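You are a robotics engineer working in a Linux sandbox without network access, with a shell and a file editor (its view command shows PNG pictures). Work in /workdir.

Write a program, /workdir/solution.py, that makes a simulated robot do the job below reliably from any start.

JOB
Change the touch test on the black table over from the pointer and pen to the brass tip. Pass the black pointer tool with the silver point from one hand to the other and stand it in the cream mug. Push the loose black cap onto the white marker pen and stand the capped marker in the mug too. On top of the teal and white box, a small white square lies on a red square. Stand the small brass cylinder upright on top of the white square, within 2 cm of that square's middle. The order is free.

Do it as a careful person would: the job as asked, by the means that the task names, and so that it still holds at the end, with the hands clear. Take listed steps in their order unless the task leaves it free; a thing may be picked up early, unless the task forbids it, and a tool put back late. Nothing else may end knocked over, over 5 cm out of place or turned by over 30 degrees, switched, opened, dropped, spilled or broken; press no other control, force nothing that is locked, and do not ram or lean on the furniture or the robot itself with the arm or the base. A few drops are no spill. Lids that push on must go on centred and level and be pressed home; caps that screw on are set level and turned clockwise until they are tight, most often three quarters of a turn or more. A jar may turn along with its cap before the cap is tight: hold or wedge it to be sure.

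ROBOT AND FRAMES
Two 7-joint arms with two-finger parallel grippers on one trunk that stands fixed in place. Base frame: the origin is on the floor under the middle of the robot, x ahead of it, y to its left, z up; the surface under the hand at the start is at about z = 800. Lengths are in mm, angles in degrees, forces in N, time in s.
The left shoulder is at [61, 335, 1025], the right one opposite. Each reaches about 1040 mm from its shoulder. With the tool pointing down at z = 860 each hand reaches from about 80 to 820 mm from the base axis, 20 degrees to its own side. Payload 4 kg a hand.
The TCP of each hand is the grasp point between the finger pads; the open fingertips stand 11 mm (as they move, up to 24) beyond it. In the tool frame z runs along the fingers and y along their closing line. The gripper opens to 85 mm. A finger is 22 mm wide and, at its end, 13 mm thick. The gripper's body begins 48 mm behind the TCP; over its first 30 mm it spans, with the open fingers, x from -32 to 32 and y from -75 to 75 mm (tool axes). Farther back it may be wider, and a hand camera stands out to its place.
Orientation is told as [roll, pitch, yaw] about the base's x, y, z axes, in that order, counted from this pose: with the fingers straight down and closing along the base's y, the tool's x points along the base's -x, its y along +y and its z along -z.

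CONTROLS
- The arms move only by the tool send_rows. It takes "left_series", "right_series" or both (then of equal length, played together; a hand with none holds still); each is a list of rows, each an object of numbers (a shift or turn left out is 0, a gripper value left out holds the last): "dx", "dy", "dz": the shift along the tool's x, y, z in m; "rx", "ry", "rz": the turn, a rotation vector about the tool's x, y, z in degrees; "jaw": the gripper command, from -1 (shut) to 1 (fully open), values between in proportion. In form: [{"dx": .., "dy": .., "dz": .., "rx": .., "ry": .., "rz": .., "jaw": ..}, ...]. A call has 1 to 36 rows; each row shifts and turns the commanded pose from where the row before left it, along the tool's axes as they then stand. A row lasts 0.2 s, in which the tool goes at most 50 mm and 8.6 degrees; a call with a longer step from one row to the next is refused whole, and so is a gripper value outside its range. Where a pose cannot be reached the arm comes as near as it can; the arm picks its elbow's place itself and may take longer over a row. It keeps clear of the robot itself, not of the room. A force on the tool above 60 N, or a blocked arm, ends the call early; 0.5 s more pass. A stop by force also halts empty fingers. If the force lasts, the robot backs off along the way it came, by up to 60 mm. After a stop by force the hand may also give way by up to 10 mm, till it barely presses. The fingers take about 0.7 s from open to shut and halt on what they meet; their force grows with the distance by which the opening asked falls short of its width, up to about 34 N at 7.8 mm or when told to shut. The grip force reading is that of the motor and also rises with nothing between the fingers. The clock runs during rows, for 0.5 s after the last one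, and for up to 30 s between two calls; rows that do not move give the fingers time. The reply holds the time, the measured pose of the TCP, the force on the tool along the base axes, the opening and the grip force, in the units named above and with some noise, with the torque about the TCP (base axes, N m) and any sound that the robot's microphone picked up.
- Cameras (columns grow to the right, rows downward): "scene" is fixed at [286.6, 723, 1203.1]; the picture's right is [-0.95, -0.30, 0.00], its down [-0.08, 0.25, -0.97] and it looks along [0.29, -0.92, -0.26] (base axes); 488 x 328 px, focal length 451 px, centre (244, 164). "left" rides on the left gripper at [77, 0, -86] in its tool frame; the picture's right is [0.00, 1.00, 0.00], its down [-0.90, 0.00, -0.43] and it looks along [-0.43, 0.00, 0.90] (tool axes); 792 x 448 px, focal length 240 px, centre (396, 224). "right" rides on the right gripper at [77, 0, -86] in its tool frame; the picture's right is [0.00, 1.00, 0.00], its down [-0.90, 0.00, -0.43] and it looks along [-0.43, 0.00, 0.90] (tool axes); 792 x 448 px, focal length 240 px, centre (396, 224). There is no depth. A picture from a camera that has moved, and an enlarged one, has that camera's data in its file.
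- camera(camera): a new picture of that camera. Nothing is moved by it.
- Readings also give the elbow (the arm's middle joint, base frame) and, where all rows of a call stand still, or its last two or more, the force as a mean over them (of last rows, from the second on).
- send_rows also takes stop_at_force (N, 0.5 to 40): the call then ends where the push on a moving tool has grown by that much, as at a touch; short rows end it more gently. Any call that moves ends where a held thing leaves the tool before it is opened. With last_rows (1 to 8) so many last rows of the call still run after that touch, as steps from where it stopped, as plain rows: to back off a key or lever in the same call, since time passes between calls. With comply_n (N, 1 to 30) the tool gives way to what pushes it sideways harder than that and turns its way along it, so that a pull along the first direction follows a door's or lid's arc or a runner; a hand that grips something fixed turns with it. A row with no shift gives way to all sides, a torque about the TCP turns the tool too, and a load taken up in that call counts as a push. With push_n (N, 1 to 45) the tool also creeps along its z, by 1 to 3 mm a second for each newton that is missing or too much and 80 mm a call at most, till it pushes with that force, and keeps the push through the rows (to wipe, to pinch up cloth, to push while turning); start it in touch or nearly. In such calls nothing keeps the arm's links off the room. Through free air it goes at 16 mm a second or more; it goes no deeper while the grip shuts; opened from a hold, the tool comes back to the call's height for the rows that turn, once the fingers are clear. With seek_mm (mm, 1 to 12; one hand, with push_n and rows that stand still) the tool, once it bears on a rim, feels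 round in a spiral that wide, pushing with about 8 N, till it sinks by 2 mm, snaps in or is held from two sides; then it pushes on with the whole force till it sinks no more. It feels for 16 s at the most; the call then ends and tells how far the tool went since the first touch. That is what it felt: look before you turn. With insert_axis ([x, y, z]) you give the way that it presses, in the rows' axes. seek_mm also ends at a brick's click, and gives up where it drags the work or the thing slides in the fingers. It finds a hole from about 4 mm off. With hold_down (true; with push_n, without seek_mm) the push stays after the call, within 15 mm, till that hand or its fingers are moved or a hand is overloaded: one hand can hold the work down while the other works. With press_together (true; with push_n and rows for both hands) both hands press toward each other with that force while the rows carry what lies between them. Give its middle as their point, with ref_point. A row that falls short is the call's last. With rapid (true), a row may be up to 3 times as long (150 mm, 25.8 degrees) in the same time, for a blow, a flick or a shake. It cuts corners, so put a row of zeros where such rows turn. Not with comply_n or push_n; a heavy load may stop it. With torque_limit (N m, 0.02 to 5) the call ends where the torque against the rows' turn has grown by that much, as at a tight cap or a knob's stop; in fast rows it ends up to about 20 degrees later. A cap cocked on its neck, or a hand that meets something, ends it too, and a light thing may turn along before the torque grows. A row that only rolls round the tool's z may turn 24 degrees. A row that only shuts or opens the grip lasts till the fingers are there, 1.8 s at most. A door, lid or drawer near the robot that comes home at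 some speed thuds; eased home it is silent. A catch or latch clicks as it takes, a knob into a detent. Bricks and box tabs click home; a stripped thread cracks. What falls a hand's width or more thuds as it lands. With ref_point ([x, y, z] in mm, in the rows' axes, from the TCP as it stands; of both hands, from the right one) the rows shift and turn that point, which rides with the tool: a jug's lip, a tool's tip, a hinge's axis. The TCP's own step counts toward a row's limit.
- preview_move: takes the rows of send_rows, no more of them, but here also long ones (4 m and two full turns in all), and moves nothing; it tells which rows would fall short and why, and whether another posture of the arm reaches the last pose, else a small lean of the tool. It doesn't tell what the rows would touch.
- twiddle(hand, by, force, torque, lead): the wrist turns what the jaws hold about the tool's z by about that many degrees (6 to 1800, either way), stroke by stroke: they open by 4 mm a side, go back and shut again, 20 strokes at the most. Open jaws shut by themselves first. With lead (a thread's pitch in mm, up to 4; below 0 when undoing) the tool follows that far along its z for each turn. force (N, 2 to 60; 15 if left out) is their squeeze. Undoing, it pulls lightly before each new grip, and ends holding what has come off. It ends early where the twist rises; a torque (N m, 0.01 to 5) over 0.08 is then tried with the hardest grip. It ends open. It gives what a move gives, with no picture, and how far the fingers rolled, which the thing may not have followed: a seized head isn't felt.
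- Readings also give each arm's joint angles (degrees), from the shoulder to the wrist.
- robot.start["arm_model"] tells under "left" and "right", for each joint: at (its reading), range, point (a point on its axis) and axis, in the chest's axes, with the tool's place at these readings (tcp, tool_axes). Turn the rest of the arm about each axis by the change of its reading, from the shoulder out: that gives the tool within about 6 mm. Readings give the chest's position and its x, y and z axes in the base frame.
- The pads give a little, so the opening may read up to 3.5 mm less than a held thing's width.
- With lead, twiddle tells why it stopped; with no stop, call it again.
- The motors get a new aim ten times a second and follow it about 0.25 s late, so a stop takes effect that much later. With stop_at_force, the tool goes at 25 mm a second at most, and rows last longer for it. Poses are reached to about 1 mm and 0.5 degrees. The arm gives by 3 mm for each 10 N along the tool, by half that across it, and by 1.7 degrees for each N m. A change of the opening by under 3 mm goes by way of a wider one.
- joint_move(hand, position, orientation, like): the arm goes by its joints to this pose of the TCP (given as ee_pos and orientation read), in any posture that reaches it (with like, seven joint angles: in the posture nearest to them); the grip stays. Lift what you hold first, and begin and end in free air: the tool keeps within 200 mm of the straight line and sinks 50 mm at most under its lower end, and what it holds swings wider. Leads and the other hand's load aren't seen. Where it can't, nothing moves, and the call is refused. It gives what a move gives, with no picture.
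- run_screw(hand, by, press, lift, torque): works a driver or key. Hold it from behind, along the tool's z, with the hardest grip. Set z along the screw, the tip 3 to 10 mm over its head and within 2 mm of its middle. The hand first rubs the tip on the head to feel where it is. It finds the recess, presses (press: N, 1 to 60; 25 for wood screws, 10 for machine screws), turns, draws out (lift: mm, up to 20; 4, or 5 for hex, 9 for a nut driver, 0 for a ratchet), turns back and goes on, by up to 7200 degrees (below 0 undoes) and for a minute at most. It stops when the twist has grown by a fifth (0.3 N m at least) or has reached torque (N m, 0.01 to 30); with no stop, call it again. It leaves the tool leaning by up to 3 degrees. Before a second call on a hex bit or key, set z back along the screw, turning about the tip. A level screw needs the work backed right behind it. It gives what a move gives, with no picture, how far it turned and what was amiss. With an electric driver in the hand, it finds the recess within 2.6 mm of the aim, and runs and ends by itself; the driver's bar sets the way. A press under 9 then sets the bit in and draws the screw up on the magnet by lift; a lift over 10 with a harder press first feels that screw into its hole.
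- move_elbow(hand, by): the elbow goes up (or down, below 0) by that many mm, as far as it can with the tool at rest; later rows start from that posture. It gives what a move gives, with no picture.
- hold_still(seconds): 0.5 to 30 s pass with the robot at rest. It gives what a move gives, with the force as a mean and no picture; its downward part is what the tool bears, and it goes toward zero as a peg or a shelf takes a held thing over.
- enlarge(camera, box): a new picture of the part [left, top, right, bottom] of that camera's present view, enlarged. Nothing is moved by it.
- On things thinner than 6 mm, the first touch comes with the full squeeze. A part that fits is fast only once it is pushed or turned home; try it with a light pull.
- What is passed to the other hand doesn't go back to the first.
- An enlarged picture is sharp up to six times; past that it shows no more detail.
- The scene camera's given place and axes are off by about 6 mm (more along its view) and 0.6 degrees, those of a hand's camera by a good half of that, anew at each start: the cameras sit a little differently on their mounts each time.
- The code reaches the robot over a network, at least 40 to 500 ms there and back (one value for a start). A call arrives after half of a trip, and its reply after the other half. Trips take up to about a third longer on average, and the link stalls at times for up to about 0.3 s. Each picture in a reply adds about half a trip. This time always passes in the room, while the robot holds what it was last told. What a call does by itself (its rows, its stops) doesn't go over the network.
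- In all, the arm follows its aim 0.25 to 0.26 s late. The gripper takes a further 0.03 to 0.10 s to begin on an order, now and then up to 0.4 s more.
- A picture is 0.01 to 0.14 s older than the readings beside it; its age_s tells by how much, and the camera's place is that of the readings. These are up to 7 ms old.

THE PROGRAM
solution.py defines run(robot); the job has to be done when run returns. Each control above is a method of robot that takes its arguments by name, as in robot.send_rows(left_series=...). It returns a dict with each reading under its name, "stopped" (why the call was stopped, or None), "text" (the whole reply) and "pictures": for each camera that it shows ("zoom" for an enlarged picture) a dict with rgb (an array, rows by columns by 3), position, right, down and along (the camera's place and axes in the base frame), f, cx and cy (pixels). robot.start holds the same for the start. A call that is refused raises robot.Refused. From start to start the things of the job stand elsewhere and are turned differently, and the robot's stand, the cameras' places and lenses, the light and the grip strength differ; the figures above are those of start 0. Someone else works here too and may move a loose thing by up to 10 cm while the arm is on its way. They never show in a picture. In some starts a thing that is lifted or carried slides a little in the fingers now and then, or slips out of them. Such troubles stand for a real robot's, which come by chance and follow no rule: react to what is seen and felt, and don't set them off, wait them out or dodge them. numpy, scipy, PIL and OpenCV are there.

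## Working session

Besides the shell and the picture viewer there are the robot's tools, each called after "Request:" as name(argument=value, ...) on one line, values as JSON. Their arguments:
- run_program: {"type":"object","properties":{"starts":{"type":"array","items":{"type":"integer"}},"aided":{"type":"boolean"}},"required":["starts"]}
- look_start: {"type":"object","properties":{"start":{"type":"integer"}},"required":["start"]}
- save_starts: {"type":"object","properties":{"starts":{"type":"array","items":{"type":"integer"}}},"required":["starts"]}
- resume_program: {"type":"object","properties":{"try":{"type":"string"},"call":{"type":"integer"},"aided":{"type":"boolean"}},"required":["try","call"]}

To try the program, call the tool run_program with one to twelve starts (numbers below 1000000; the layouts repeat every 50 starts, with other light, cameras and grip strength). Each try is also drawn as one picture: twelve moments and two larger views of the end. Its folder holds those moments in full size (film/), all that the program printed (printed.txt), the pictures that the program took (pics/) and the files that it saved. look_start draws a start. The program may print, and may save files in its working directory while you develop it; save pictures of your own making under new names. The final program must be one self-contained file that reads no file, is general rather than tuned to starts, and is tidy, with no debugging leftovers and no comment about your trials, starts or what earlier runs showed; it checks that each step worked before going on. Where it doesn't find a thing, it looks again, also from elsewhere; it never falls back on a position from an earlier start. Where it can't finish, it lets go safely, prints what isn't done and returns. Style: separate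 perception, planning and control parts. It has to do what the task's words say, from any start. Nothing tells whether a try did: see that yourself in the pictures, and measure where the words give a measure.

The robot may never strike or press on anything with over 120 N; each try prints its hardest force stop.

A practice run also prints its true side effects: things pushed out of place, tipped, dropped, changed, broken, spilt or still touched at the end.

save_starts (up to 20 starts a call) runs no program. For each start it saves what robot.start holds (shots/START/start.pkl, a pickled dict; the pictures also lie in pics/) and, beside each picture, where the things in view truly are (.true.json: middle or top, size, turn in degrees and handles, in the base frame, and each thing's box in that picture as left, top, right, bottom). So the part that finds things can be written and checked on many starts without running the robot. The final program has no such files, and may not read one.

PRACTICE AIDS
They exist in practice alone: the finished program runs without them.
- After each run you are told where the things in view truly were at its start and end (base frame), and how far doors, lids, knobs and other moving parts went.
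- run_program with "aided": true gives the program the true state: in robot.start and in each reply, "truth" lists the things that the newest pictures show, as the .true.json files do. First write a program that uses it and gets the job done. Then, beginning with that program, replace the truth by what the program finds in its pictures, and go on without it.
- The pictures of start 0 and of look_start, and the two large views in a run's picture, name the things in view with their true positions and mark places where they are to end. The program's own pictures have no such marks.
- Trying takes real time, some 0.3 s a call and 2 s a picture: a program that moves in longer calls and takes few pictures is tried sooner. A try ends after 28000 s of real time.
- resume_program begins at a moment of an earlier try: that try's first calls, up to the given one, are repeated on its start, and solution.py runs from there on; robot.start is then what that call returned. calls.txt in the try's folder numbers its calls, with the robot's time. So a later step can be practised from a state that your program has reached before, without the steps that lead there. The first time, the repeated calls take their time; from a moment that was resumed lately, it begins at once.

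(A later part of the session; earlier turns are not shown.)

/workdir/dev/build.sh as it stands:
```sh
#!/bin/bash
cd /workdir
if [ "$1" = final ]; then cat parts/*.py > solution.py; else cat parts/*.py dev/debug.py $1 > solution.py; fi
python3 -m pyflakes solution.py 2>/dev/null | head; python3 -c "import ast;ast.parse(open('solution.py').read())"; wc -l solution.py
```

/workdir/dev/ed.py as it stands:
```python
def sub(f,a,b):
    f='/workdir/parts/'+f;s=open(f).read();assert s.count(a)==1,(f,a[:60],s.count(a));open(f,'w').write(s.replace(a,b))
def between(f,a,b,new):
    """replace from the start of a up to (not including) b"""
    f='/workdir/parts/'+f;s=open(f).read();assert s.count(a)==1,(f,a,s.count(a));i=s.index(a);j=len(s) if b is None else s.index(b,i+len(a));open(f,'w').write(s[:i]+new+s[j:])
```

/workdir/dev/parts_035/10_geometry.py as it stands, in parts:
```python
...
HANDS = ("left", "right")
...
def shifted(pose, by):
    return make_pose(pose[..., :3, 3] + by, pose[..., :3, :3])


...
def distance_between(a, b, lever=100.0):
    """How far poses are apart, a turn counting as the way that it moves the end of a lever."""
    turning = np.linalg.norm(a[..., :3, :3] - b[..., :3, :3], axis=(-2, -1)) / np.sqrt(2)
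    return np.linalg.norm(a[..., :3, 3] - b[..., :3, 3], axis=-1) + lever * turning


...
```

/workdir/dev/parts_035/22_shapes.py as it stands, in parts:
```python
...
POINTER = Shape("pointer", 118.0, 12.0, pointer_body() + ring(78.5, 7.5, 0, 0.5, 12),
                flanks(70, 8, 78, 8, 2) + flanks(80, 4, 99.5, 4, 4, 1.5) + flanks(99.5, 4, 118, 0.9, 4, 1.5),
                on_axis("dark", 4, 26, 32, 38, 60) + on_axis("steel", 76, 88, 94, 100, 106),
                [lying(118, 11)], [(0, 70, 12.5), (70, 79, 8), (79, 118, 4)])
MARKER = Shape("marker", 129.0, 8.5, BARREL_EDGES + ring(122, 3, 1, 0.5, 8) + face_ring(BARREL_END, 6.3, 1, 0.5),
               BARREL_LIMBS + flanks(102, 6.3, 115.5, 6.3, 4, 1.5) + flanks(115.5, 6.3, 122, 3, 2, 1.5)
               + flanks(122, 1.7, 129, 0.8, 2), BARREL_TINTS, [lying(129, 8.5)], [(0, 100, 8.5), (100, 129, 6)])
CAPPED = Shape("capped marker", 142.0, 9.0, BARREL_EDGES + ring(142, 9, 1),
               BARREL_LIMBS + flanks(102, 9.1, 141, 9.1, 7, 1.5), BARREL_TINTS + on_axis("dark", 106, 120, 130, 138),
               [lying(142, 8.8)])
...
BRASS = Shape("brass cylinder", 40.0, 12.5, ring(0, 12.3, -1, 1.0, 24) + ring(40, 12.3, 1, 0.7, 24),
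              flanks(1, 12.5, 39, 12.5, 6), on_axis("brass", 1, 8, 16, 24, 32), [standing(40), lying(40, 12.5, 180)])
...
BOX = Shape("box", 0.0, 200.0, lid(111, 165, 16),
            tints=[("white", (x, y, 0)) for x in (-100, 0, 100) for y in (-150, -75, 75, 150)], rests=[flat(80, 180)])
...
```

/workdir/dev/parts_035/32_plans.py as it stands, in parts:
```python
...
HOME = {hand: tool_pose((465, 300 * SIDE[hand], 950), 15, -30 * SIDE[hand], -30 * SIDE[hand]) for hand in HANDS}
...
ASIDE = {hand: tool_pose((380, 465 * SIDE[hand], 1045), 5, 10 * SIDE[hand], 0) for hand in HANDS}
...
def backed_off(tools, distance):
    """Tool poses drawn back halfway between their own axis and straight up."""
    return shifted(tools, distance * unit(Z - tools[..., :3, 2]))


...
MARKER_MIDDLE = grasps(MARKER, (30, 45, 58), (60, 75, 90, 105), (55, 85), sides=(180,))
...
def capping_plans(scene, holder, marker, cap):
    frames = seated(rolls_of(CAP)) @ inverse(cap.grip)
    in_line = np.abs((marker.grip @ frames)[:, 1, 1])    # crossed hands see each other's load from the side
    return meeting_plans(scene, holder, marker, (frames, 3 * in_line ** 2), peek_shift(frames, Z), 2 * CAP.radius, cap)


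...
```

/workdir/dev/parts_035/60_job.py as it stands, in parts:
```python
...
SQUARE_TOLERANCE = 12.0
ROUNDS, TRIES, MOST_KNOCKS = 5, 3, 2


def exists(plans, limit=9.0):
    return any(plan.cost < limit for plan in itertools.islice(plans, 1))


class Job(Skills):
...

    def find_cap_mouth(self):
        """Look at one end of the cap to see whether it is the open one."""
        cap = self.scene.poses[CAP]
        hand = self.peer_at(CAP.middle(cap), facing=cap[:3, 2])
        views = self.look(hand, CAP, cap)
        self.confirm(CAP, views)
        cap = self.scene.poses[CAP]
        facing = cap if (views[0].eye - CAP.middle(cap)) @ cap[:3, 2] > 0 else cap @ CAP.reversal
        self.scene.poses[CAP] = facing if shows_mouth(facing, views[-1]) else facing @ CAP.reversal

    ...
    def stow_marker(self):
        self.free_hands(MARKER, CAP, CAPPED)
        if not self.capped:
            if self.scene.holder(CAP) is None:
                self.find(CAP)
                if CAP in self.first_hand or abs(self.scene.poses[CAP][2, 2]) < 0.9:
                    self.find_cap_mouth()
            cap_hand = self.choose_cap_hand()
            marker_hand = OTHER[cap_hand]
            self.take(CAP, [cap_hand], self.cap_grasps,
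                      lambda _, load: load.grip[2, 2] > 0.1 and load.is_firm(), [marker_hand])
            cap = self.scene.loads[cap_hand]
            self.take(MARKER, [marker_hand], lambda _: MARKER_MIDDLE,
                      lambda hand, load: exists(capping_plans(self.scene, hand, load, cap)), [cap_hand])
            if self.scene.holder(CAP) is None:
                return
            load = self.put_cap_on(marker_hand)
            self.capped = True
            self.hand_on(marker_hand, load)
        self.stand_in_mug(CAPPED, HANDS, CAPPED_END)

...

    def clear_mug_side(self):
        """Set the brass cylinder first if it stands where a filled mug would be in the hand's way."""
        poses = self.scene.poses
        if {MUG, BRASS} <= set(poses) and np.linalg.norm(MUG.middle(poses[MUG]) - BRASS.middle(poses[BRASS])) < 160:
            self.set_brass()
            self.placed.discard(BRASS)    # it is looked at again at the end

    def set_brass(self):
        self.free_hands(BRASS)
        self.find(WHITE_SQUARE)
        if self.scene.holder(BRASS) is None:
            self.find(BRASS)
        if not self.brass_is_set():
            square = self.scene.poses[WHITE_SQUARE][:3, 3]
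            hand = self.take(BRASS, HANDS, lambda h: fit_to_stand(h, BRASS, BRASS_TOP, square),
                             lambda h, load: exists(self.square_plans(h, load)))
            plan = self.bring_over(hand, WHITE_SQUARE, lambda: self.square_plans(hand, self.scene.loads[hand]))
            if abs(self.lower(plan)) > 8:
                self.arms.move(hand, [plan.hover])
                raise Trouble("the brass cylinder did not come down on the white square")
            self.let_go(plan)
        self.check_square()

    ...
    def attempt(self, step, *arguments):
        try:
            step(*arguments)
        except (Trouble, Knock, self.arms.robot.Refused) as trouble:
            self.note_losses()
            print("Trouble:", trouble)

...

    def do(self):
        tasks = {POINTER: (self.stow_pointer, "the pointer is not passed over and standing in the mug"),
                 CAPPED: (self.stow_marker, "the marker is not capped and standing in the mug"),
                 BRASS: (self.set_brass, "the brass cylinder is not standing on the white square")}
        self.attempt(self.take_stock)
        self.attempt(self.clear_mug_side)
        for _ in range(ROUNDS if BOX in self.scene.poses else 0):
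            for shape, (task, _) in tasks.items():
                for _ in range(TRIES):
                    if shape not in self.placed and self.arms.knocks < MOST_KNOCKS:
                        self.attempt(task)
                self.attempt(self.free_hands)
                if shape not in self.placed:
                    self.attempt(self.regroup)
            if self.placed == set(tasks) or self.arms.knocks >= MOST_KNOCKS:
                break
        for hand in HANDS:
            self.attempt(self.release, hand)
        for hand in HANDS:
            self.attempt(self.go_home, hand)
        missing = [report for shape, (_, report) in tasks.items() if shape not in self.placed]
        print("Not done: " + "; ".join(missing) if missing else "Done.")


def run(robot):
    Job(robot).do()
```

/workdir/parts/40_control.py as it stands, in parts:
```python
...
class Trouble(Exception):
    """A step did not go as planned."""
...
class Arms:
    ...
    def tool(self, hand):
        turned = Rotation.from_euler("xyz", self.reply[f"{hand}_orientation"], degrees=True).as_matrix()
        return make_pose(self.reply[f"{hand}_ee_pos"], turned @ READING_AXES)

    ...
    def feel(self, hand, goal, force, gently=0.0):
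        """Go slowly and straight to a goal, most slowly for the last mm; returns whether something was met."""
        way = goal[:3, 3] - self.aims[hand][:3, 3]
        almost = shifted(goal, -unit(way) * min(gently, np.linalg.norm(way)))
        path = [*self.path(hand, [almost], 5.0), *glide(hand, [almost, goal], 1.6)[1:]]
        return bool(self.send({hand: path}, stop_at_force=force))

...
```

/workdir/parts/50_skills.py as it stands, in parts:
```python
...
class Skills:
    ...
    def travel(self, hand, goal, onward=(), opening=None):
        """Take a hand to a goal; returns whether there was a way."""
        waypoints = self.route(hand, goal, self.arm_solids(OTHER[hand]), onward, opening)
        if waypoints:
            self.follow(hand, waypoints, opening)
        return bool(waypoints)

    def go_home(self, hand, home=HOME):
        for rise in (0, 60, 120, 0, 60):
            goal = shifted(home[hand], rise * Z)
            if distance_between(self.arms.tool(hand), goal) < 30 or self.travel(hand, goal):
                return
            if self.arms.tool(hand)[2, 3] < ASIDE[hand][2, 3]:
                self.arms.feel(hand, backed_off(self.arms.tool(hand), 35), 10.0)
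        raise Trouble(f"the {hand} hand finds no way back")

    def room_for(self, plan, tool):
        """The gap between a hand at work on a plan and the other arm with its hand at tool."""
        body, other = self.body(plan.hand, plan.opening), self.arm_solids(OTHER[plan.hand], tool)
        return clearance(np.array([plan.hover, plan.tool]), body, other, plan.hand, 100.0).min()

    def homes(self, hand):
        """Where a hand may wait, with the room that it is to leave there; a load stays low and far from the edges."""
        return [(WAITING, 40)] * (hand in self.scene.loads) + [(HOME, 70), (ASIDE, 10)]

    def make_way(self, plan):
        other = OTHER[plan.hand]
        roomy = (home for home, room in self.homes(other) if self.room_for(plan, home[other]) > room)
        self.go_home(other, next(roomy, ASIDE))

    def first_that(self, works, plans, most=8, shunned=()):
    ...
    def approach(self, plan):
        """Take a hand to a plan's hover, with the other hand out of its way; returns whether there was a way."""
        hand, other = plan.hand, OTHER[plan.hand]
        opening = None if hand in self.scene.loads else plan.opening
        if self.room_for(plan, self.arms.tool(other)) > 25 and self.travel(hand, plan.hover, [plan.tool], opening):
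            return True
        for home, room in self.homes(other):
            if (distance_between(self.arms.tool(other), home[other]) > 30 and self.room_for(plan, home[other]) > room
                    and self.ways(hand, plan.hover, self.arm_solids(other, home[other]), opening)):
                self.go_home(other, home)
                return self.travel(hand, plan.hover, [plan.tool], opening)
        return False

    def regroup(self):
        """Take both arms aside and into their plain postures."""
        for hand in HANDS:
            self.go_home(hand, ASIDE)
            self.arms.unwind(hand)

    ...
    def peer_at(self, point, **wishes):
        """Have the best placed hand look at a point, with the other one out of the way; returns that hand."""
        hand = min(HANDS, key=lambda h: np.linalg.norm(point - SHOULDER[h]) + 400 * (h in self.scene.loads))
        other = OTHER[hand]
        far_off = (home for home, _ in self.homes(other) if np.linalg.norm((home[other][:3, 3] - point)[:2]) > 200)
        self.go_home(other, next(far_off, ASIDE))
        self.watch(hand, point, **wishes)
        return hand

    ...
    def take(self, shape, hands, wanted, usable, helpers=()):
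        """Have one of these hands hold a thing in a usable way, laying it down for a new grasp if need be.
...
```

View /workdir/dev/o.png

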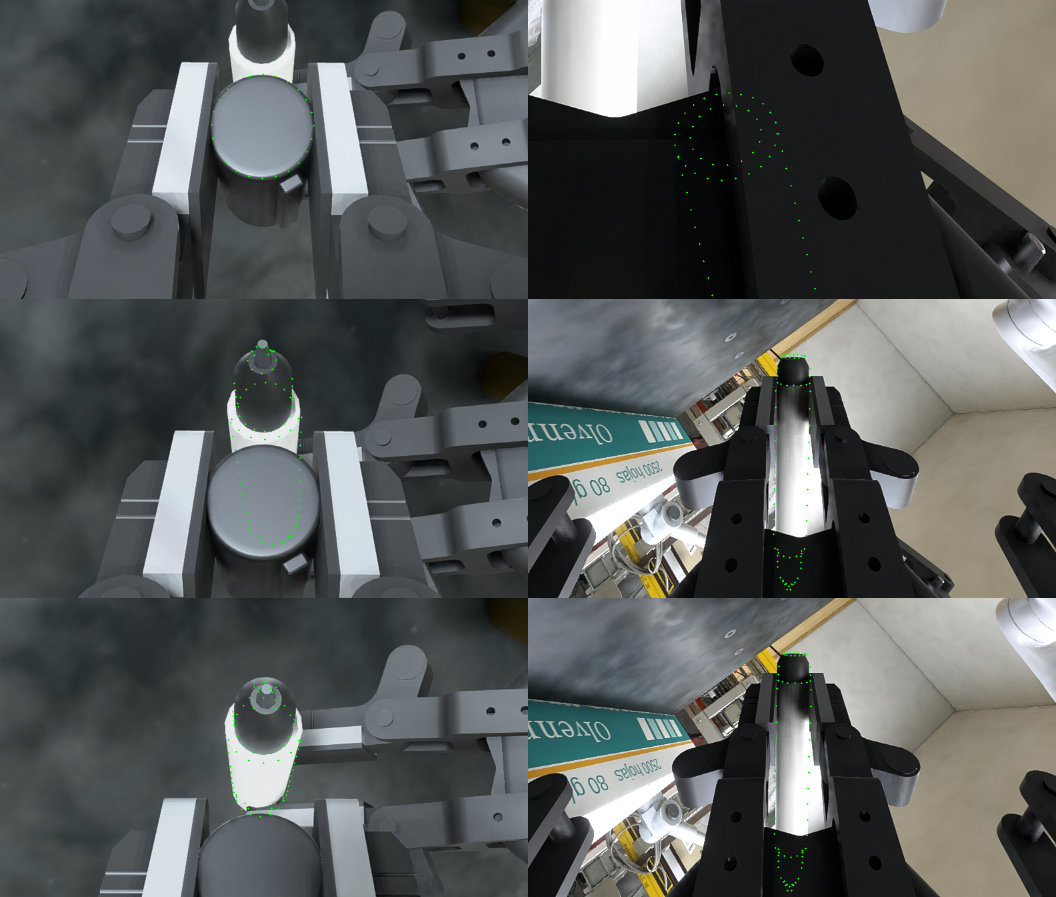

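```bash
cd /workdir/dev; cat > e1.py <<'EOF'
from ed import *
f='50_skills.py'
between(f,'    def go_home(','    def room_for(','''    def go_home(self, hand, homes=(HOME,)):
        """Take a hand to the first of these waiting places to which there is a way."""
        for rise in (0, 60, 120, 0, 60):
            for goal in (shifted(home[hand], rise * Z) for home in homes):
                if distance_between(self.arms.tool(hand), goal) < 30 or self.travel(hand, goal):
                    return
            if self.arms.tool(hand)[2, 3] < ASIDE[hand][2, 3]:
                self.arms.feel(hand, backed_off(self.arms.tool(hand), 35), 10.0)
        raise Trouble(f"the {hand} hand finds no way back")

''')
sub(f,'''        roomy = (home for home, room in self.homes(other) if self.room_for(plan, home[other]) > room)
        self.go_home(other, next(roomy, ASIDE))
''','''        self.go_home(other, [home for home, room in self.homes(other) if self.room_for(plan, home[other]) > room] or [ASIDE])
''')
sub(f,'self.go_home(other, home)','self.go_home(other, [home])')
sub(f,'self.go_home(hand, ASIDE)','self.go_home(hand, [ASIDE])')
sub(f,'''        far_off = (home for home, _ in self.homes(other) if np.linalg.norm((home[other][:3, 3] - point)[:2]) > 200)
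        self.go_home(other, next(far_off, ASIDE))
''','''        far_off = [home for home, _ in self.homes(other) if np.linalg.norm((home[other][:3, 3] - point)[:2]) > 200]
        self.go_home(other, far_off or [ASIDE])
''')
f='60_job.py'
sub(f,'''            cap = self.scene.loads[cap_hand]
            self.take(MARKER, [marker_hand], lambda _: MARKER_MIDDLE,
                      lambda hand, load: exists(capping_plans(self.scene, hand, load, cap)), [cap_hand])
''','''            self.take(MARKER, [marker_hand], lambda _: MARKER_MIDDLE,
                      functools.partial(self.can_be_capped, self.scene.loads[cap_hand]), [cap_hand])
''')
sub(f,'''    def find_cap_mouth(self):''','''    def can_be_capped(self, cap, hand, marker):
        """Whether a marker is held with its nib toward the hand's camera and within the cap's reach."""
        return marker.grip[0, 2] > 0.75 and exists(capping_plans(self.scene, hand, marker, cap))

    def find_cap_mouth(self):''')
EOF
python e1.py; grep -n "go_home(" ../parts/*.py; ./build.sh; (timeout 560 python fake.py .15 .3 $(seq 100 108) > f1.txt 2>&1 &  timeout 560 python fake.py .15 .3 $(seq 109 117) > f2.txt 2>&1; wait); cut -c1-260 f1.txt f2.txt
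```

```text
../parts/50_skills.py:68:    def go_home(self, hand, homes=(HOME,)):
../parts/50_skills.py:89:        self.go_home(other, [home for home, room in self.homes(other) if self.room_for(plan, home[other]) > room] or [ASIDE])
../parts/50_skills.py:112:                self.go_home(other, [home])
../parts/50_skills.py:119:            self.go_home(hand, [ASIDE])
../parts/50_skills.py:236:        self.go_home(other, far_off or [ASIDE])
2444 solution.py
100 ok 87 26s gap -1 right39 ['drop pointe [500.  -0.] table gap 14', 'drop pointe [464.   2.] table gap 40', 'move mug [ 782. -190.]'] 
101 ok 88 25s gap -3 left31 ['drop pointe [679.  13.] table gap 27', 'drop marker [493.  42.] table gap 62'] 
102 ok 107 42s gap -4 right7 ['drop cap [ 456. -182.] table gap 18', 'drop cap [424. 188.] table gap 106', 'move brass  [428. -91.]'] ['pick: the brass cylinder is no longer where it was']
103 ok 87 23s gap -2 left22 ['move mug [ 678. -354.]', 'drop cap [ 518. -162.] table gap 85', 'drop marker [ 626. -128.] table gap 109'] 
104 ok 103 28s gap -2 left44 ['drop pointe [872.  47.] table gap 98', 'drop cap [443. 108.] table gap 127'] 
105 ok 104 33s gap 1 left22 ['move brass  [419.  85.]', 'drop brass  [419.  77.] table gap 111', 'drop brass  [474. 102.] table gap 47'] 
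106 ok 97 25s gap 5 right49 ['move cap [ 530. -114.]', 'drop pointe [446. -21.] table gap 99', 'drop pointe [449. -22.] table gap 102'] 
107 ok 86 28s gap -2 left21 ['move cap [ 490. -211.]'] ['the capped marker was not found']
108 ok 96 27s gap 0 right29 ['drop pointe [655.  22.] table gap 4', 'drop cap [461. -67.] table gap 85'] 
109 ok 126 49s gap 3 right7 ['move mug [ 730. -168.]', 'drop cap [521.  13.] table gap 74'] ['the pointer was not found']
110 ok 70 22s gap 0 right20 ['move cap [584. -52.]'] 
111 ok 70 19s gap -3 left21  
112 ok 89 33s gap -3 left21 ['drop cap [ 443. -180.] table gap 57'] 
113 ok 93 23s gap 2 left30 ['move pointe [888. -83.]', 'drop pointe [889. -76.] table gap 81', 'drop brass  [675. -48.] table gap 76'] 
```

```bash
cd /workdir/dev; (V=1 timeout 200 python fake.py .15 .3 107 > f1.txt 2>&1 &  V=1 timeout 200 python fake.py .15 .3 114 > f2.txt 2>&1; wait); sed -n '/^put_cap_on/,$p' f1.txt | cut -c1-130 | head -40; echo; tail -n +14 f2.txt | cut -c1-130 | head -60
```

```text
put_cap_on right
      40 right 11 [ 470. -100.  910.] [r tilt 45 az 120 tw 60 s 0.1] 16 
      41 left 14 [501.  12. 967.] [l tilt 47 az -81 tw 24 s 0.0] 18 
      42 left 9 [482. -12. 956.] [l tilt 47 az -81 tw 24 s 0.0] 18 
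      43 left 8 [527.   2. 945.] [l tilt 47 az -81 tw 24 s 0.0] 18 
      44 left 10 [505. -26. 932.] [l tilt 47 az -81 tw 24 s 0.0] 18 
      45 right 2 [ 470. -100.  910.] [r tilt 45 az 120 tw 60 s 0.1] 36 
      46 right 6 [ 495. -143.  959.] [r tilt 45 az 120 tw 60 s 0.1] 36 
bring_over left mug
go_home right
      47 right 15 [ 380. -465. 1045.] [r tilt 5 az -10 tw 0 s 0.4] 36 
      48 left 29 [ 566. -347. 1110.] [l tilt 45 az -56 tw -62 s 0.7] 0 the held thing left the tool
TROUBLE bring_over the left hand did not get through: the held thing left the tool
      49 left 2 [ 566. -347. 1110.] [l tilt 45 az -56 tw -62 s 0.7] 10 
stow_marker
go_home left
      50 left 16 [465. 300. 950.] [l tilt 15 az -30 tw -30 s 0.1] 10 
watch right
      51 right 6 [ 490. -311.  936.] [r tilt 18 az 40 tw 0 s 0.0] 85 
  rec capped marker False (array([ 571., -354.,  878.]), -150, 1)
go_home left
watch right
      52 right 6 [ 488. -233.  924.] [r tilt 30 az -60 tw 0 s 0.0] 85 
  rec capped marker False (array([ 571., -354.,  878.]), -150, 1)
go_home left
watch right
      53 right 7 [ 617. -340. 1015.] [r tilt 18 az 60 tw 0 s 0.0] 85 
  rec capped marker False (array([ 571., -354.,  878.]), -150, 1)
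go_home left
watch right
      54 right 12 [ 478. -202.  949.] [r tilt 5 az -100 tw 60 s 0.0] 85 
  rec capped marker False (array([ 571., -354.,  878.]), -150, 1)
go_home left
watch right
      55 right 10 [ 475. -382.  949.] [r tilt 5 az -180 tw 0 s 0.0] 85 
  rec capped marker False (array([ 571., -354.,  878.]), -150, 1)
go_home left
watch right
      56 right 9 [ 520. -284.  930.] [r tilt 30 az -60 tw 30 s 0.0] 85 
  rec capped marker False (array([ 571., -354.,  878.]), -150, 1)

stow_pointer
pick pointer
go_home right
      4 right 9 [ 380. -465. 1045.] [r tilt 5 az -10 tw 0 s 0.4] 85 
      5 left 15 [516. -69. 896.] [l tilt 0 az 42 tw -81 s 0.1] 48 
  rec pointer True (array([518., -79., 811.]), -81, 0)
      6 left 3 [516. -69. 871.] [l tilt 0 az 42 tw -81 s 0.1] 48 
      7 left 12 [516. -69. 826.] [l tilt 0 az 42 tw -81 s 0.0] 48 
      8 left 2 [516. -69. 826.] [l tilt 0 az 42 tw -81 s 0.0] 24 
      9 left 5 [516. -69. 876.] [l tilt 0 az 42 tw -81 s 0.1] 24 
take_over_pointer left
   !! drop pointe [ 542. -139.] table gap 6
      10 left 36 [516. -69. 930.] [l tilt 0 az 42 tw -81 s 0.1] 0 the held thing left the tool
TROUBLE take_over_pointer the left hand did not get through: the held thing left the tool
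      11 left 2 [516. -69. 930.] [l tilt 0 az 42 tw -81 s 0.1] 10 
stow_pointer
pick pointer
go_home left
      12 left 10 [465. 300. 950.] [l tilt 15 az -30 tw -30 s 0.1] 10 
watch right
      13 right 10 [ 475. -112.  938.] [r tilt 18 az 60 tw 0 s 0.0] 85 
  rec pointer True (array([ 542., -139.,  811.]), -94, 0)
go_home right
      14 right 10 [ 380. -465. 1045.] [r tilt 5 az -10 tw 0 s 0.4] 85 
      15 left 15 [ 528. -150.  900.] [l tilt 21 az 41 tw -116 s 0.8] 64 
  rec pointer True (array([ 542., -139.,  811.]), -94, 0)
      16 left 3 [ 531. -147.  875.] [l tilt 21 az 41 tw -116 s 0.7] 64 
      17 left 12 [ 537. -141.  831.] [l tilt 21 az 41 tw -116 s 0.6] 64 
      18 left 2 [ 537. -141.  831.] [l tilt 21 az 41 tw -116 s 0.6] 24 
      19 left 5 [ 532. -146.  880.] [l tilt 21 az 41 tw -116 s 0.7] 24 
take_over_pointer left
   !! drop pointe [492. -56.] table gap 2
      20 left 33 [472. -42. 896.] [l tilt 14 az -41 tw -7 s 0.0] 0 the held thing left the tool
TROUBLE take_over_pointer the left hand did not get through: the held thing left the tool
      21 left 2 [472. -42. 896.] [l tilt 14 az -41 tw -7 s 0.0] 10 
stow_pointer
pick pointer
go_home left
      22 left 9 [465. 300. 950.] [l tilt 15 az -30 tw -30 s 0.1] 10 
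watch right
      23 right 10 [ 450. -102.  938.] [r tilt 17 az 60 tw 0 s 0.0] 85 
  rec pointer True (array([492., -56., 811.]), -4, 0)
go_home right
      24 right 6 [ 465. -300.  950.] [r tilt 15 az 30 tw 30 s 0.1] 85 
      25 left 10 [489. -56. 896.] [l tilt 0 az 151 tw 8 s 0.0] 56 
  rec pointer True (array([492., -56., 811.]), -4, 0)
      26 left 3 [489. -56. 871.] [l tilt 0 az 151 tw 8 s 0.0] 56 
      27 left 12 [489. -56. 826.] [l tilt 0 az 151 tw 8 s 0.0] 56 
      28 left 2 [489. -56. 826.] [l tilt 0 az 151 tw 8 s 0.0] 24 
      29 left 5 [489. -56. 876.] [l tilt 0 az 151 tw 8 s 0.0] 24 
take_over_pointer left
      30 left 26 [420.  50. 910.] [l tilt 60 az -100 tw 105 s 0.4] 24 
      31 right 9 [420. -19. 999.] [r tilt 30 az 70 tw -11 s 0.0] 46 
      32 right 2 [420. -19. 999.] [r tilt 30 az 70 tw -11 s 0.0] 46 
      33 right 14 [431.   9. 947.] [r tilt 30 az 70 tw -11 s 0.0] 46 
      34 right 2 [431.   9. 947.] [r tilt 30 az 70 tw -11 s 0.0] 24 
      35 left 2 [420.  50. 910.] [l tilt 60 az -100 tw 105 s 0.4] 42 
      36 left 6 [431. 110. 945.] [l tilt 60 az -100 tw 105 s 0.4] 42 
bring_over right mug
   !! move mug [ 701. -149.]
```

```bash
cd /workdir/dev; wc -l f2.txt; tail -n +74 f2.txt | cut -c1-130 | head -50
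```

```text
191 f2.txt
      37 right 20 [ 653. -162. 1046.] [r tilt 22 az 0 tw -0 s 0.0] 24 
watch left
      38 left 14 [ 620.  119. 1098.] [l tilt 68 az -80 tw 30 s 0.1] 85 
  rec mug True (array([ 701., -149.,  848.]), 0, -1)
      39 right 4 [ 711. -159. 1046.] [r tilt 27 az 15 tw 9 s 0.0] 24 
  rec mug True (array([ 701., -149.,  848.]), 0, -1)
      40 right 2 [ 711. -159. 1046.] [r tilt 27 az 15 tw 9 s 0.0] 24 
      41 right 36 [ 711. -159.  924.] [r tilt 27 az 15 tw 9 s 0.0] 24 force changed
  rec mug True (array([ 701., -149.,  848.]), 0, -1)
      42 right 2 [ 711. -159.  924.] [r tilt 27 az 15 tw 9 s 0.0] 40 
      43 right 4 [ 698. -163.  983.] [r tilt 27 az 15 tw 9 s 0.0] 40 
check_mug pointer
go_home left
      44 left 25 [465. 300. 950.] [l tilt 15 az -30 tw -30 s 0.1] 85 
watch right
      45 right 4 [ 642. -162. 1030.] [r tilt 18 az 20 tw 0 s 0.0] 85 
go_home left
watch right
      46 right 10 [ 616. -107. 1003.] [r tilt 43 az -40 tw 30 s 0.0] 85 
  rec mug True (array([ 701., -149.,  848.]), 0, -1)
stow_marker
pick cap
go_home right
      47 right 11 [ 380. -465. 1045.] [r tilt 5 az -10 tw 0 s 0.4] 85 
      48 left 11 [ 429. -110.  909.] [l tilt 35 az -45 tw -45 s 0.0] 44 
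  rec cap True (array([ 449., -130.,  821.]), 0, -1)
      49 left 3 [ 435. -116.  885.] [l tilt 35 az -45 tw -45 s 0.0] 44 
      50 left 12 [ 444. -125.  842.] [l tilt 35 az -45 tw -45 s 0.0] 44 
      51 left 2 [ 444. -125.  842.] [l tilt 35 az -45 tw -45 s 0.0] 18 
      52 left 5 [ 436. -117.  890.] [l tilt 35 az -45 tw -45 s 0.0] 18 
pick marker
go_home left
      53 left 16 [410. 170. 885.] [l tilt 5 az -0 tw -30 s 0.0] 18 
      54 right 15 [572. -92. 896.] [r tilt 0 az -156 tw 88 s 0.0] 44 
  rec marker True (array([572., -86., 808.]), 88, 0)
      55 right 3 [572. -92. 871.] [r tilt 0 az -156 tw 88 s 0.0] 44 
      56 right 12 [572. -92. 826.] [r tilt 0 az -156 tw 88 s 0.0] 44 
      57 right 2 [572. -92. 826.] [r tilt 0 az -156 tw 88 s 0.0] 16 
      58 right 5 [572. -92. 876.] [r tilt 0 az -156 tw 88 s 0.0] 16 
put_cap_on right
      59 right 13 [420.   0. 910.] [r tilt 45 az 100 tw 45 s 0.0] 16 
      60 left 12 [480.  98. 971.] [l tilt 48 az -107 tw 2 s 0.0] 18 
      61 left 9 [456.  80. 958.] [l tilt 48 az -107 tw 2 s 0.0] 18 
      62 left 8 [503.  81. 951.] [l tilt 48 az -107 tw 2 s 0.0] 18 
      63 left 10 [475.  61. 936.] [l tilt 48 az -107 tw 2 s 0.0] 18 
      64 right 2 [420.   0. 910.] [r tilt 45 az 100 tw 45 s 0.0] 36 
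      65 right 6 [429. -49. 959.] [r tilt 45 az 100 tw 45 s 0.0] 36 
bring_over left mug
      66 left 31 [ 717. -134. 1072.] [l tilt 33 az -30 tw -24 s 0.8] 18 
watch right
```

```bash
cd /workdir/dev; tail -n +124 f2.txt | cut -c1-130 | head -70
```

```text
      67 right 20 [ 621. -300. 1082.] [r tilt 68 az 60 tw -60 s 0.1] 85 
  rec mug True (array([ 701., -149.,  848.]), 0, -1)
      68 left 6 [ 717. -134. 1072.] [l tilt 33 az -30 tw -24 s 0.8] 18 
      69 left 36 [ 717. -134.  950.] [l tilt 33 az -30 tw -24 s 0.3] 18 force changed
  rec mug True (array([ 701., -149.,  848.]), 0, -1)
      70 left 2 [ 717. -134.  950.] [l tilt 33 az -30 tw -24 s 0.3] 34 
      71 left 4 [ 702. -125. 1008.] [l tilt 33 az -30 tw -24 s 0.3] 34 
check_mug capped marker
go_home left
      72 left 12 [465. 300. 950.] [l tilt 15 az -30 tw -30 s 0.1] 34 
watch right
      73 right 10 [ 649. -192. 1025.] [r tilt 30 az 60 tw -30 s 0.0] 85 
go_home left
watch right
      74 right 14 [ 622. -140. 1018.] [r tilt 30 az -20 tw 30 s 0.0] 85 
  rec mug True (array([ 701., -149.,  848.]), 0, -1)
set_brass
pick brass cylinder
TROUBLE pick no way was found to get there
shove brass cylinder
go_home left
watch right
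      75 right 3 [ 697. -128.  995.] [r tilt 30 az -0 tw 30 s 0.0] 85 
  rec brass cylinder True (array([ 803., -126.,  820.]), 0, -1)
TROUBLE shove no way was found to get there
set_brass
pick brass cylinder
TROUBLE pick no way was found to get there
shove brass cylinder
go_home left
watch right
      76 right 2 [ 697. -128.  995.] [r tilt 30 az -0 tw 30 s 0.0] 85 
  rec brass cylinder True (array([ 803., -126.,  820.]), 0, -1)
TROUBLE shove no way was found to get there
set_brass
pick brass cylinder
TROUBLE pick no way was found to get there
shove brass cylinder
go_home left
watch right
      77 right 2 [ 697. -128.  995.] [r tilt 30 az -0 tw 30 s 0.0] 85 
  rec brass cylinder True (array([ 803., -126.,  820.]), 0, -1)
TROUBLE shove no way was found to get there
go_home left
      78 left 7 [ 380.  465. 1045.] [l tilt 5 az 10 tw 0 s 0.4] 34 
go_home right
      79 right 12 [ 380. -465. 1045.] [r tilt 5 az -10 tw -0 s 0.4] 85 
set_brass
pick brass cylinder
TROUBLE pick no way was found to get there
shove brass cylinder
go_home left
      80 left 7 [465. 300. 950.] [l tilt 15 az -30 tw -30 s 0.1] 34 
watch right
      81 right 11 [ 720. -189.  997.] [r tilt 30 az 40 tw -30 s 0.0] 85 
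  rec brass cylinder True (array([ 803., -126.,  820.]), 0, -1)
TROUBLE shove no way was found to get there
set_brass
pick brass cylinder
TROUBLE pick no way was found to get there
shove brass cylinder
go_home left
watch right
      82 right 2 [ 720. -189.  997.] [r tilt 30 az 40 tw -30 s 0.0] 85 
  rec brass cylinder True (array([ 803., -126.,  820.]), 0, -1)
TROUBLE shove no way was found to get there
set_brass
pick brass cylinder
```

```bash
cd /workdir/dev; cat > e1.py <<'EOF'
from ed import *
f='60_job.py'
between(f,'    def clear_mug_side(','    def set_brass(','')
between(f,'    def do(self):','def run(robot)','''    def work_through(self, tasks):
        """Do the tasks in turn, coming back to those that fail."""
        self.attempt(self.set_brass)    # first, as a filled mug may bar the way to the cylinder
        self.placed.discard(BRASS)      # it is looked at again at the end
        for _ in range(ROUNDS):
            for shape, task in tasks.items():
                for _ in range(TRIES):
                    if shape not in self.placed and self.arms.knocks < MOST_KNOCKS:
                        self.attempt(task)
                self.attempt(self.free_hands)
                if shape not in self.placed:
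                    self.attempt(self.regroup)
            if self.placed == set(tasks) or self.arms.knocks >= MOST_KNOCKS:
                break

    def do(self):
        self.attempt(self.take_stock)
        if BOX in self.scene.poses:
            self.work_through({POINTER: self.stow_pointer, CAPPED: self.stow_marker, BRASS: self.set_brass})
        for hand in HANDS:
            self.attempt(self.release, hand)
        for hand in HANDS:
            self.attempt(self.go_home, hand)
        missing = [report for shape, report in NOT_DONE.items() if shape not in self.placed]
        print("Not done: " + "; ".join(missing) if missing else "Done.")


''')
sub(f,'''ROUNDS, TRIES, MOST_KNOCKS = 5, 3, 2
''','''ROUNDS, TRIES, MOST_KNOCKS = 5, 3, 2
NOT_DONE = {POINTER: "the pointer is not passed over and standing in the mug",
            CAPPED: "the marker is not capped and standing in the mug",
            BRASS: "the brass cylinder is not standing on the white square"}
''')
EOF
python e1.py; ./build.sh
```

```text
2443 solution.py
```

```bash
cd /workdir/dev; cat > e1.py <<'EOF'
from ed import *
f='60_job.py'
between(f,'    def work_through(self','        for hand in HANDS:\n            self.attempt(self.release','''    def work_through(self):
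        """Do the tasks in turn and come back to those that fail; a filled mug could bar the way to the cylinder."""
        tasks = {BRASS: self.set_brass, POINTER: self.stow_pointer, CAPPED: self.stow_marker}
        for round_number in range(ROUNDS):
            for shape, task in tasks.items():
                for _ in range(TRIES):
                    if shape not in self.placed and self.arms.knocks < MOST_KNOCKS:
                        self.attempt(task)
                self.attempt(self.free_hands)
                if shape not in self.placed:
                    self.attempt(self.regroup)
            if self.arms.knocks >= MOST_KNOCKS:
                break
            if round_number == 0:
                self.placed.discard(BRASS)    # it is looked at again once the other work is over

    def do(self):
        self.attempt(self.take_stock)
        if BOX in self.scene.poses:
            self.work_through()
''')
EOF
python e1.py; ./build.sh; (timeout 560 python fake.py .15 .3 $(seq 114 124) > f1.txt 2>&1 &  timeout 560 python fake.py .15 .3 $(seq 125 136) > f2.txt 2>&1; wait); cut -c1-230 f1.txt f2.txt
```

```text
2444 solution.py
114 ok 105 41s gap 0 left68 ['drop brass  [ 805. -119.] table gap 26', 'drop brass  [613. 206.] box gap -12', 'move mug [ 636. -104.]'] 
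115 ok 111 47s gap -3 left36 ['move cap [ 574. -128.]', 'drop cap [552. -76.] table gap 36', 'drop marker [456.  23.] table gap 83'] 
116 ok 99 57s gap -3 left63 ['move pointe [ 703. -259.]', 'drop brass  [572. 183.] box gap 0', 'drop brass  [547. 193.] box gap 0'] 
117 ok 91 29s gap 0 right45 ['move brass  [385.  10.]', 'drop pointe [736. -50.] table gap 46', 'drop cap [ 446. -180.] table gap 107'] 
118 ok 98 37s gap -1 right36 ['move mug [ 722. -147.]', 'drop cap [ 427. -115.] table gap 106', 'drop cap [ 437. -107.] table gap 106'] 
119 ok 95 43s gap -4 right8 ['drop brass  [785. -72.] table gap 40', 'drop brass  [770. -95.] table gap 23'] 
120 ok 101 35s gap 1 left19 ['drop brass  [690. 268.] box gap 0', 'move mug [ 498. -217.]', 'drop cap [446. -86.] table gap 71'] 
121 ok 88 23s gap -1 right51 ['drop pointe [865. -25.] table gap 83', 'drop pointe [870. -35.] table gap 70'] 
122 ok 106 27s gap -2 left38 ['move brass  [687. -19.]', 'drop marker [508. -44.] table gap 82', 'drop cap [399.  97.] table gap 117'] ['pick: the brass cylinder is no longer where it was']
123 ok 100 38s gap -3 left64 ['drop brass  [759.  91.] table gap 13', 'drop pointe [805.  10.] table gap 79', 'move mug [ 730. -139.]'] 
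124 ok 100 44s gap -1 left34 ['drop cap [ 510. -120.] table gap 72'] 
125 ok 101 43s gap 0 right65 ['move brass  [416. 155.]', 'drop brass  [637. 342.] box gap 0', 'drop brass  [426. 101.] table gap 97'] 
126 ok 73 22s gap 1 left37 ['move brass  [412. 116.]'] 
127 FAIL Not done: the pointer is not passed over and standing in the mug 78 226s gap 6 left13 ['move pointe [ 852. -118.]'] ['shove: no way was found to get there']
128 ok 91 30s gap -1 left53 ['drop brass  [755. -77.] table gap 34', 'drop brass  [722. -21.] table gap 42', 'move marker [ 591. -122.]'] 
129 ok 90 26s gap -1 right53 ['drop brass  [574. 123.] box gap 0', 'drop brass  [577. 162.] box gap 0', 'move mug [ 679. -240.]'] 
130 ok 72 22s gap -1 left35  
131 ok 102 56s gap -4 left18 ['drop brass  [683. 251.] box gap 0', 'drop brass  [504. 289.] table gap 9', 'move pointe [867.  35.]'] 
132 ok 81 26s gap -6 right21 ['drop capped [753. -93.] table gap 7'] 
133 ok 99 30s gap 5 right45 ['move brass  [691. -65.]', 'drop pointe [410.  62.] table gap 88', 'drop cap [438. -11.] table gap 147'] 
134 ok 98 32s gap -0 left61 ['drop brass  [545. 139.] table gap 20', 'drop brass  [565. 126.] table gap 7', 'move mug [ 741. -147.]'] 
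```

```bash
cd /workdir/dev; V=1 timeout 100 python fake.py .15 .3 127 2>&1 | grep -v "^   *[0-9]* \(left\|right\)" | cut -c1-130 | head -36; cat t_dbg.py
```

```text
  rec box True (array([653., 267., 880.]), 0, 1)
  rec white square True (array([640., 240., 897.]), 0, 1)
  rec mug True (array([754., -79., 848.]), 0, -1)
  rec marker True (array([572., -86., 808.]), 88, 0)
  rec pointer True (array([900., -89., 811.]), -164, 0)
  rec brass cylinder True (array([624., -67., 820.]), 0, -1)
  rec cap True (array([ 449., -130.,  821.]), 0, -1)
set_brass
pick brass cylinder
go_home right
  rec brass cylinder True (array([624., -67., 820.]), 0, -1)
bring_over left white square
watch right
  rec white square True (array([640., 240., 897.]), 0, 1)
check_square
go_home right
watch left
  rec brass cylinder True (array([640., 240., 917.]), 0, -1)
  rec white square True (array([640., 240., 897.]), 0, 1)
stow_pointer
pick pointer
TROUBLE pick no way was found to get there
shove pointer
go_home left
watch right
   !! move pointe [ 852. -118.]
  rec pointer True (array([ 852., -118.,  811.]), -164, 0)
TROUBLE shove no way was found to get there
stow_pointer
pick pointer
TROUBLE pick no way was found to get there
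shove pointer
go_home left
watch right
  rec pointer True (array([ 852., -118.,  811.]), -164, 0)
TROUBLE shove no way was found to get there
from fake import *
for seed in map(int,sys.argv[1:]):
    R=Fake(seed,0,0);s=R.w;pose=s.poses[POINTER]
    for h in HANDS:
        e=Scene();e.poses={POINTER:pose}
        P=list(itertools.islice(pick_plans(e,h,HOME[h],POINTER,ANYHOW[POINTER]),400))
        print(seed,h,len(P),'handle',round(s.handle))
        S=[(k.name[:3],i,x) for k in s.poses if k is not POINTER for i,x in enumerate(s.solids_of(k))]
        rows=[]
        for p in P:
            way=np.stack([backed_off(p.tool,d) for d in(0,20,45,70)])
            g=[(round(clearance(way,hand_spheres(p.opening),[x],h).min()),n,i) for n,i,x in S]
            rows.append((min(g),round(p.cost,1),desc(h,p.tool)))
        for r in sorted(rows,reverse=True)[:3]: print('   ',r)
```

```bash
cd /workdir/dev; timeout 300 python t_dbg.py 127 63
```

```text
127 left 100 handle 17
    ((-12, 'mug', 1), np.float64(7.3), '[l tilt 50 az -39 tw -29 s 0.9]')
    ((-12, 'mug', 1), np.float64(7.2), '[l tilt 50 az -39 tw -29 s 0.9]')
    ((-12, 'mug', 1), np.float64(6.8), '[l tilt 50 az -39 tw -29 s 0.9]')
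127 right 400 handle 17
    ((-6, 'mug', 1), np.float64(4.1), '[r tilt 31 az 17 tw 1 s 0.8]')
    ((-6, 'box', 9), np.float64(4.5), '[r tilt 31 az 17 tw 1 s 0.8]')
    ((-6, 'box', 9), np.float64(4.1), '[r tilt 31 az 17 tw 1 s 0.8]')
63 left 0 handle 72
63 right 400 handle 72
    ((-12, 'box', 9), np.float64(5.6), '[r tilt 41 az 8 tw 20 s 0.4]')
    ((-12, 'box', 9), np.float64(5.4), '[r tilt 41 az 8 tw 20 s 0.4]')
    ((-12, 'box', 9), np.float64(5.2), '[r tilt 41 az 20 tw 32 s 0.3]')
```

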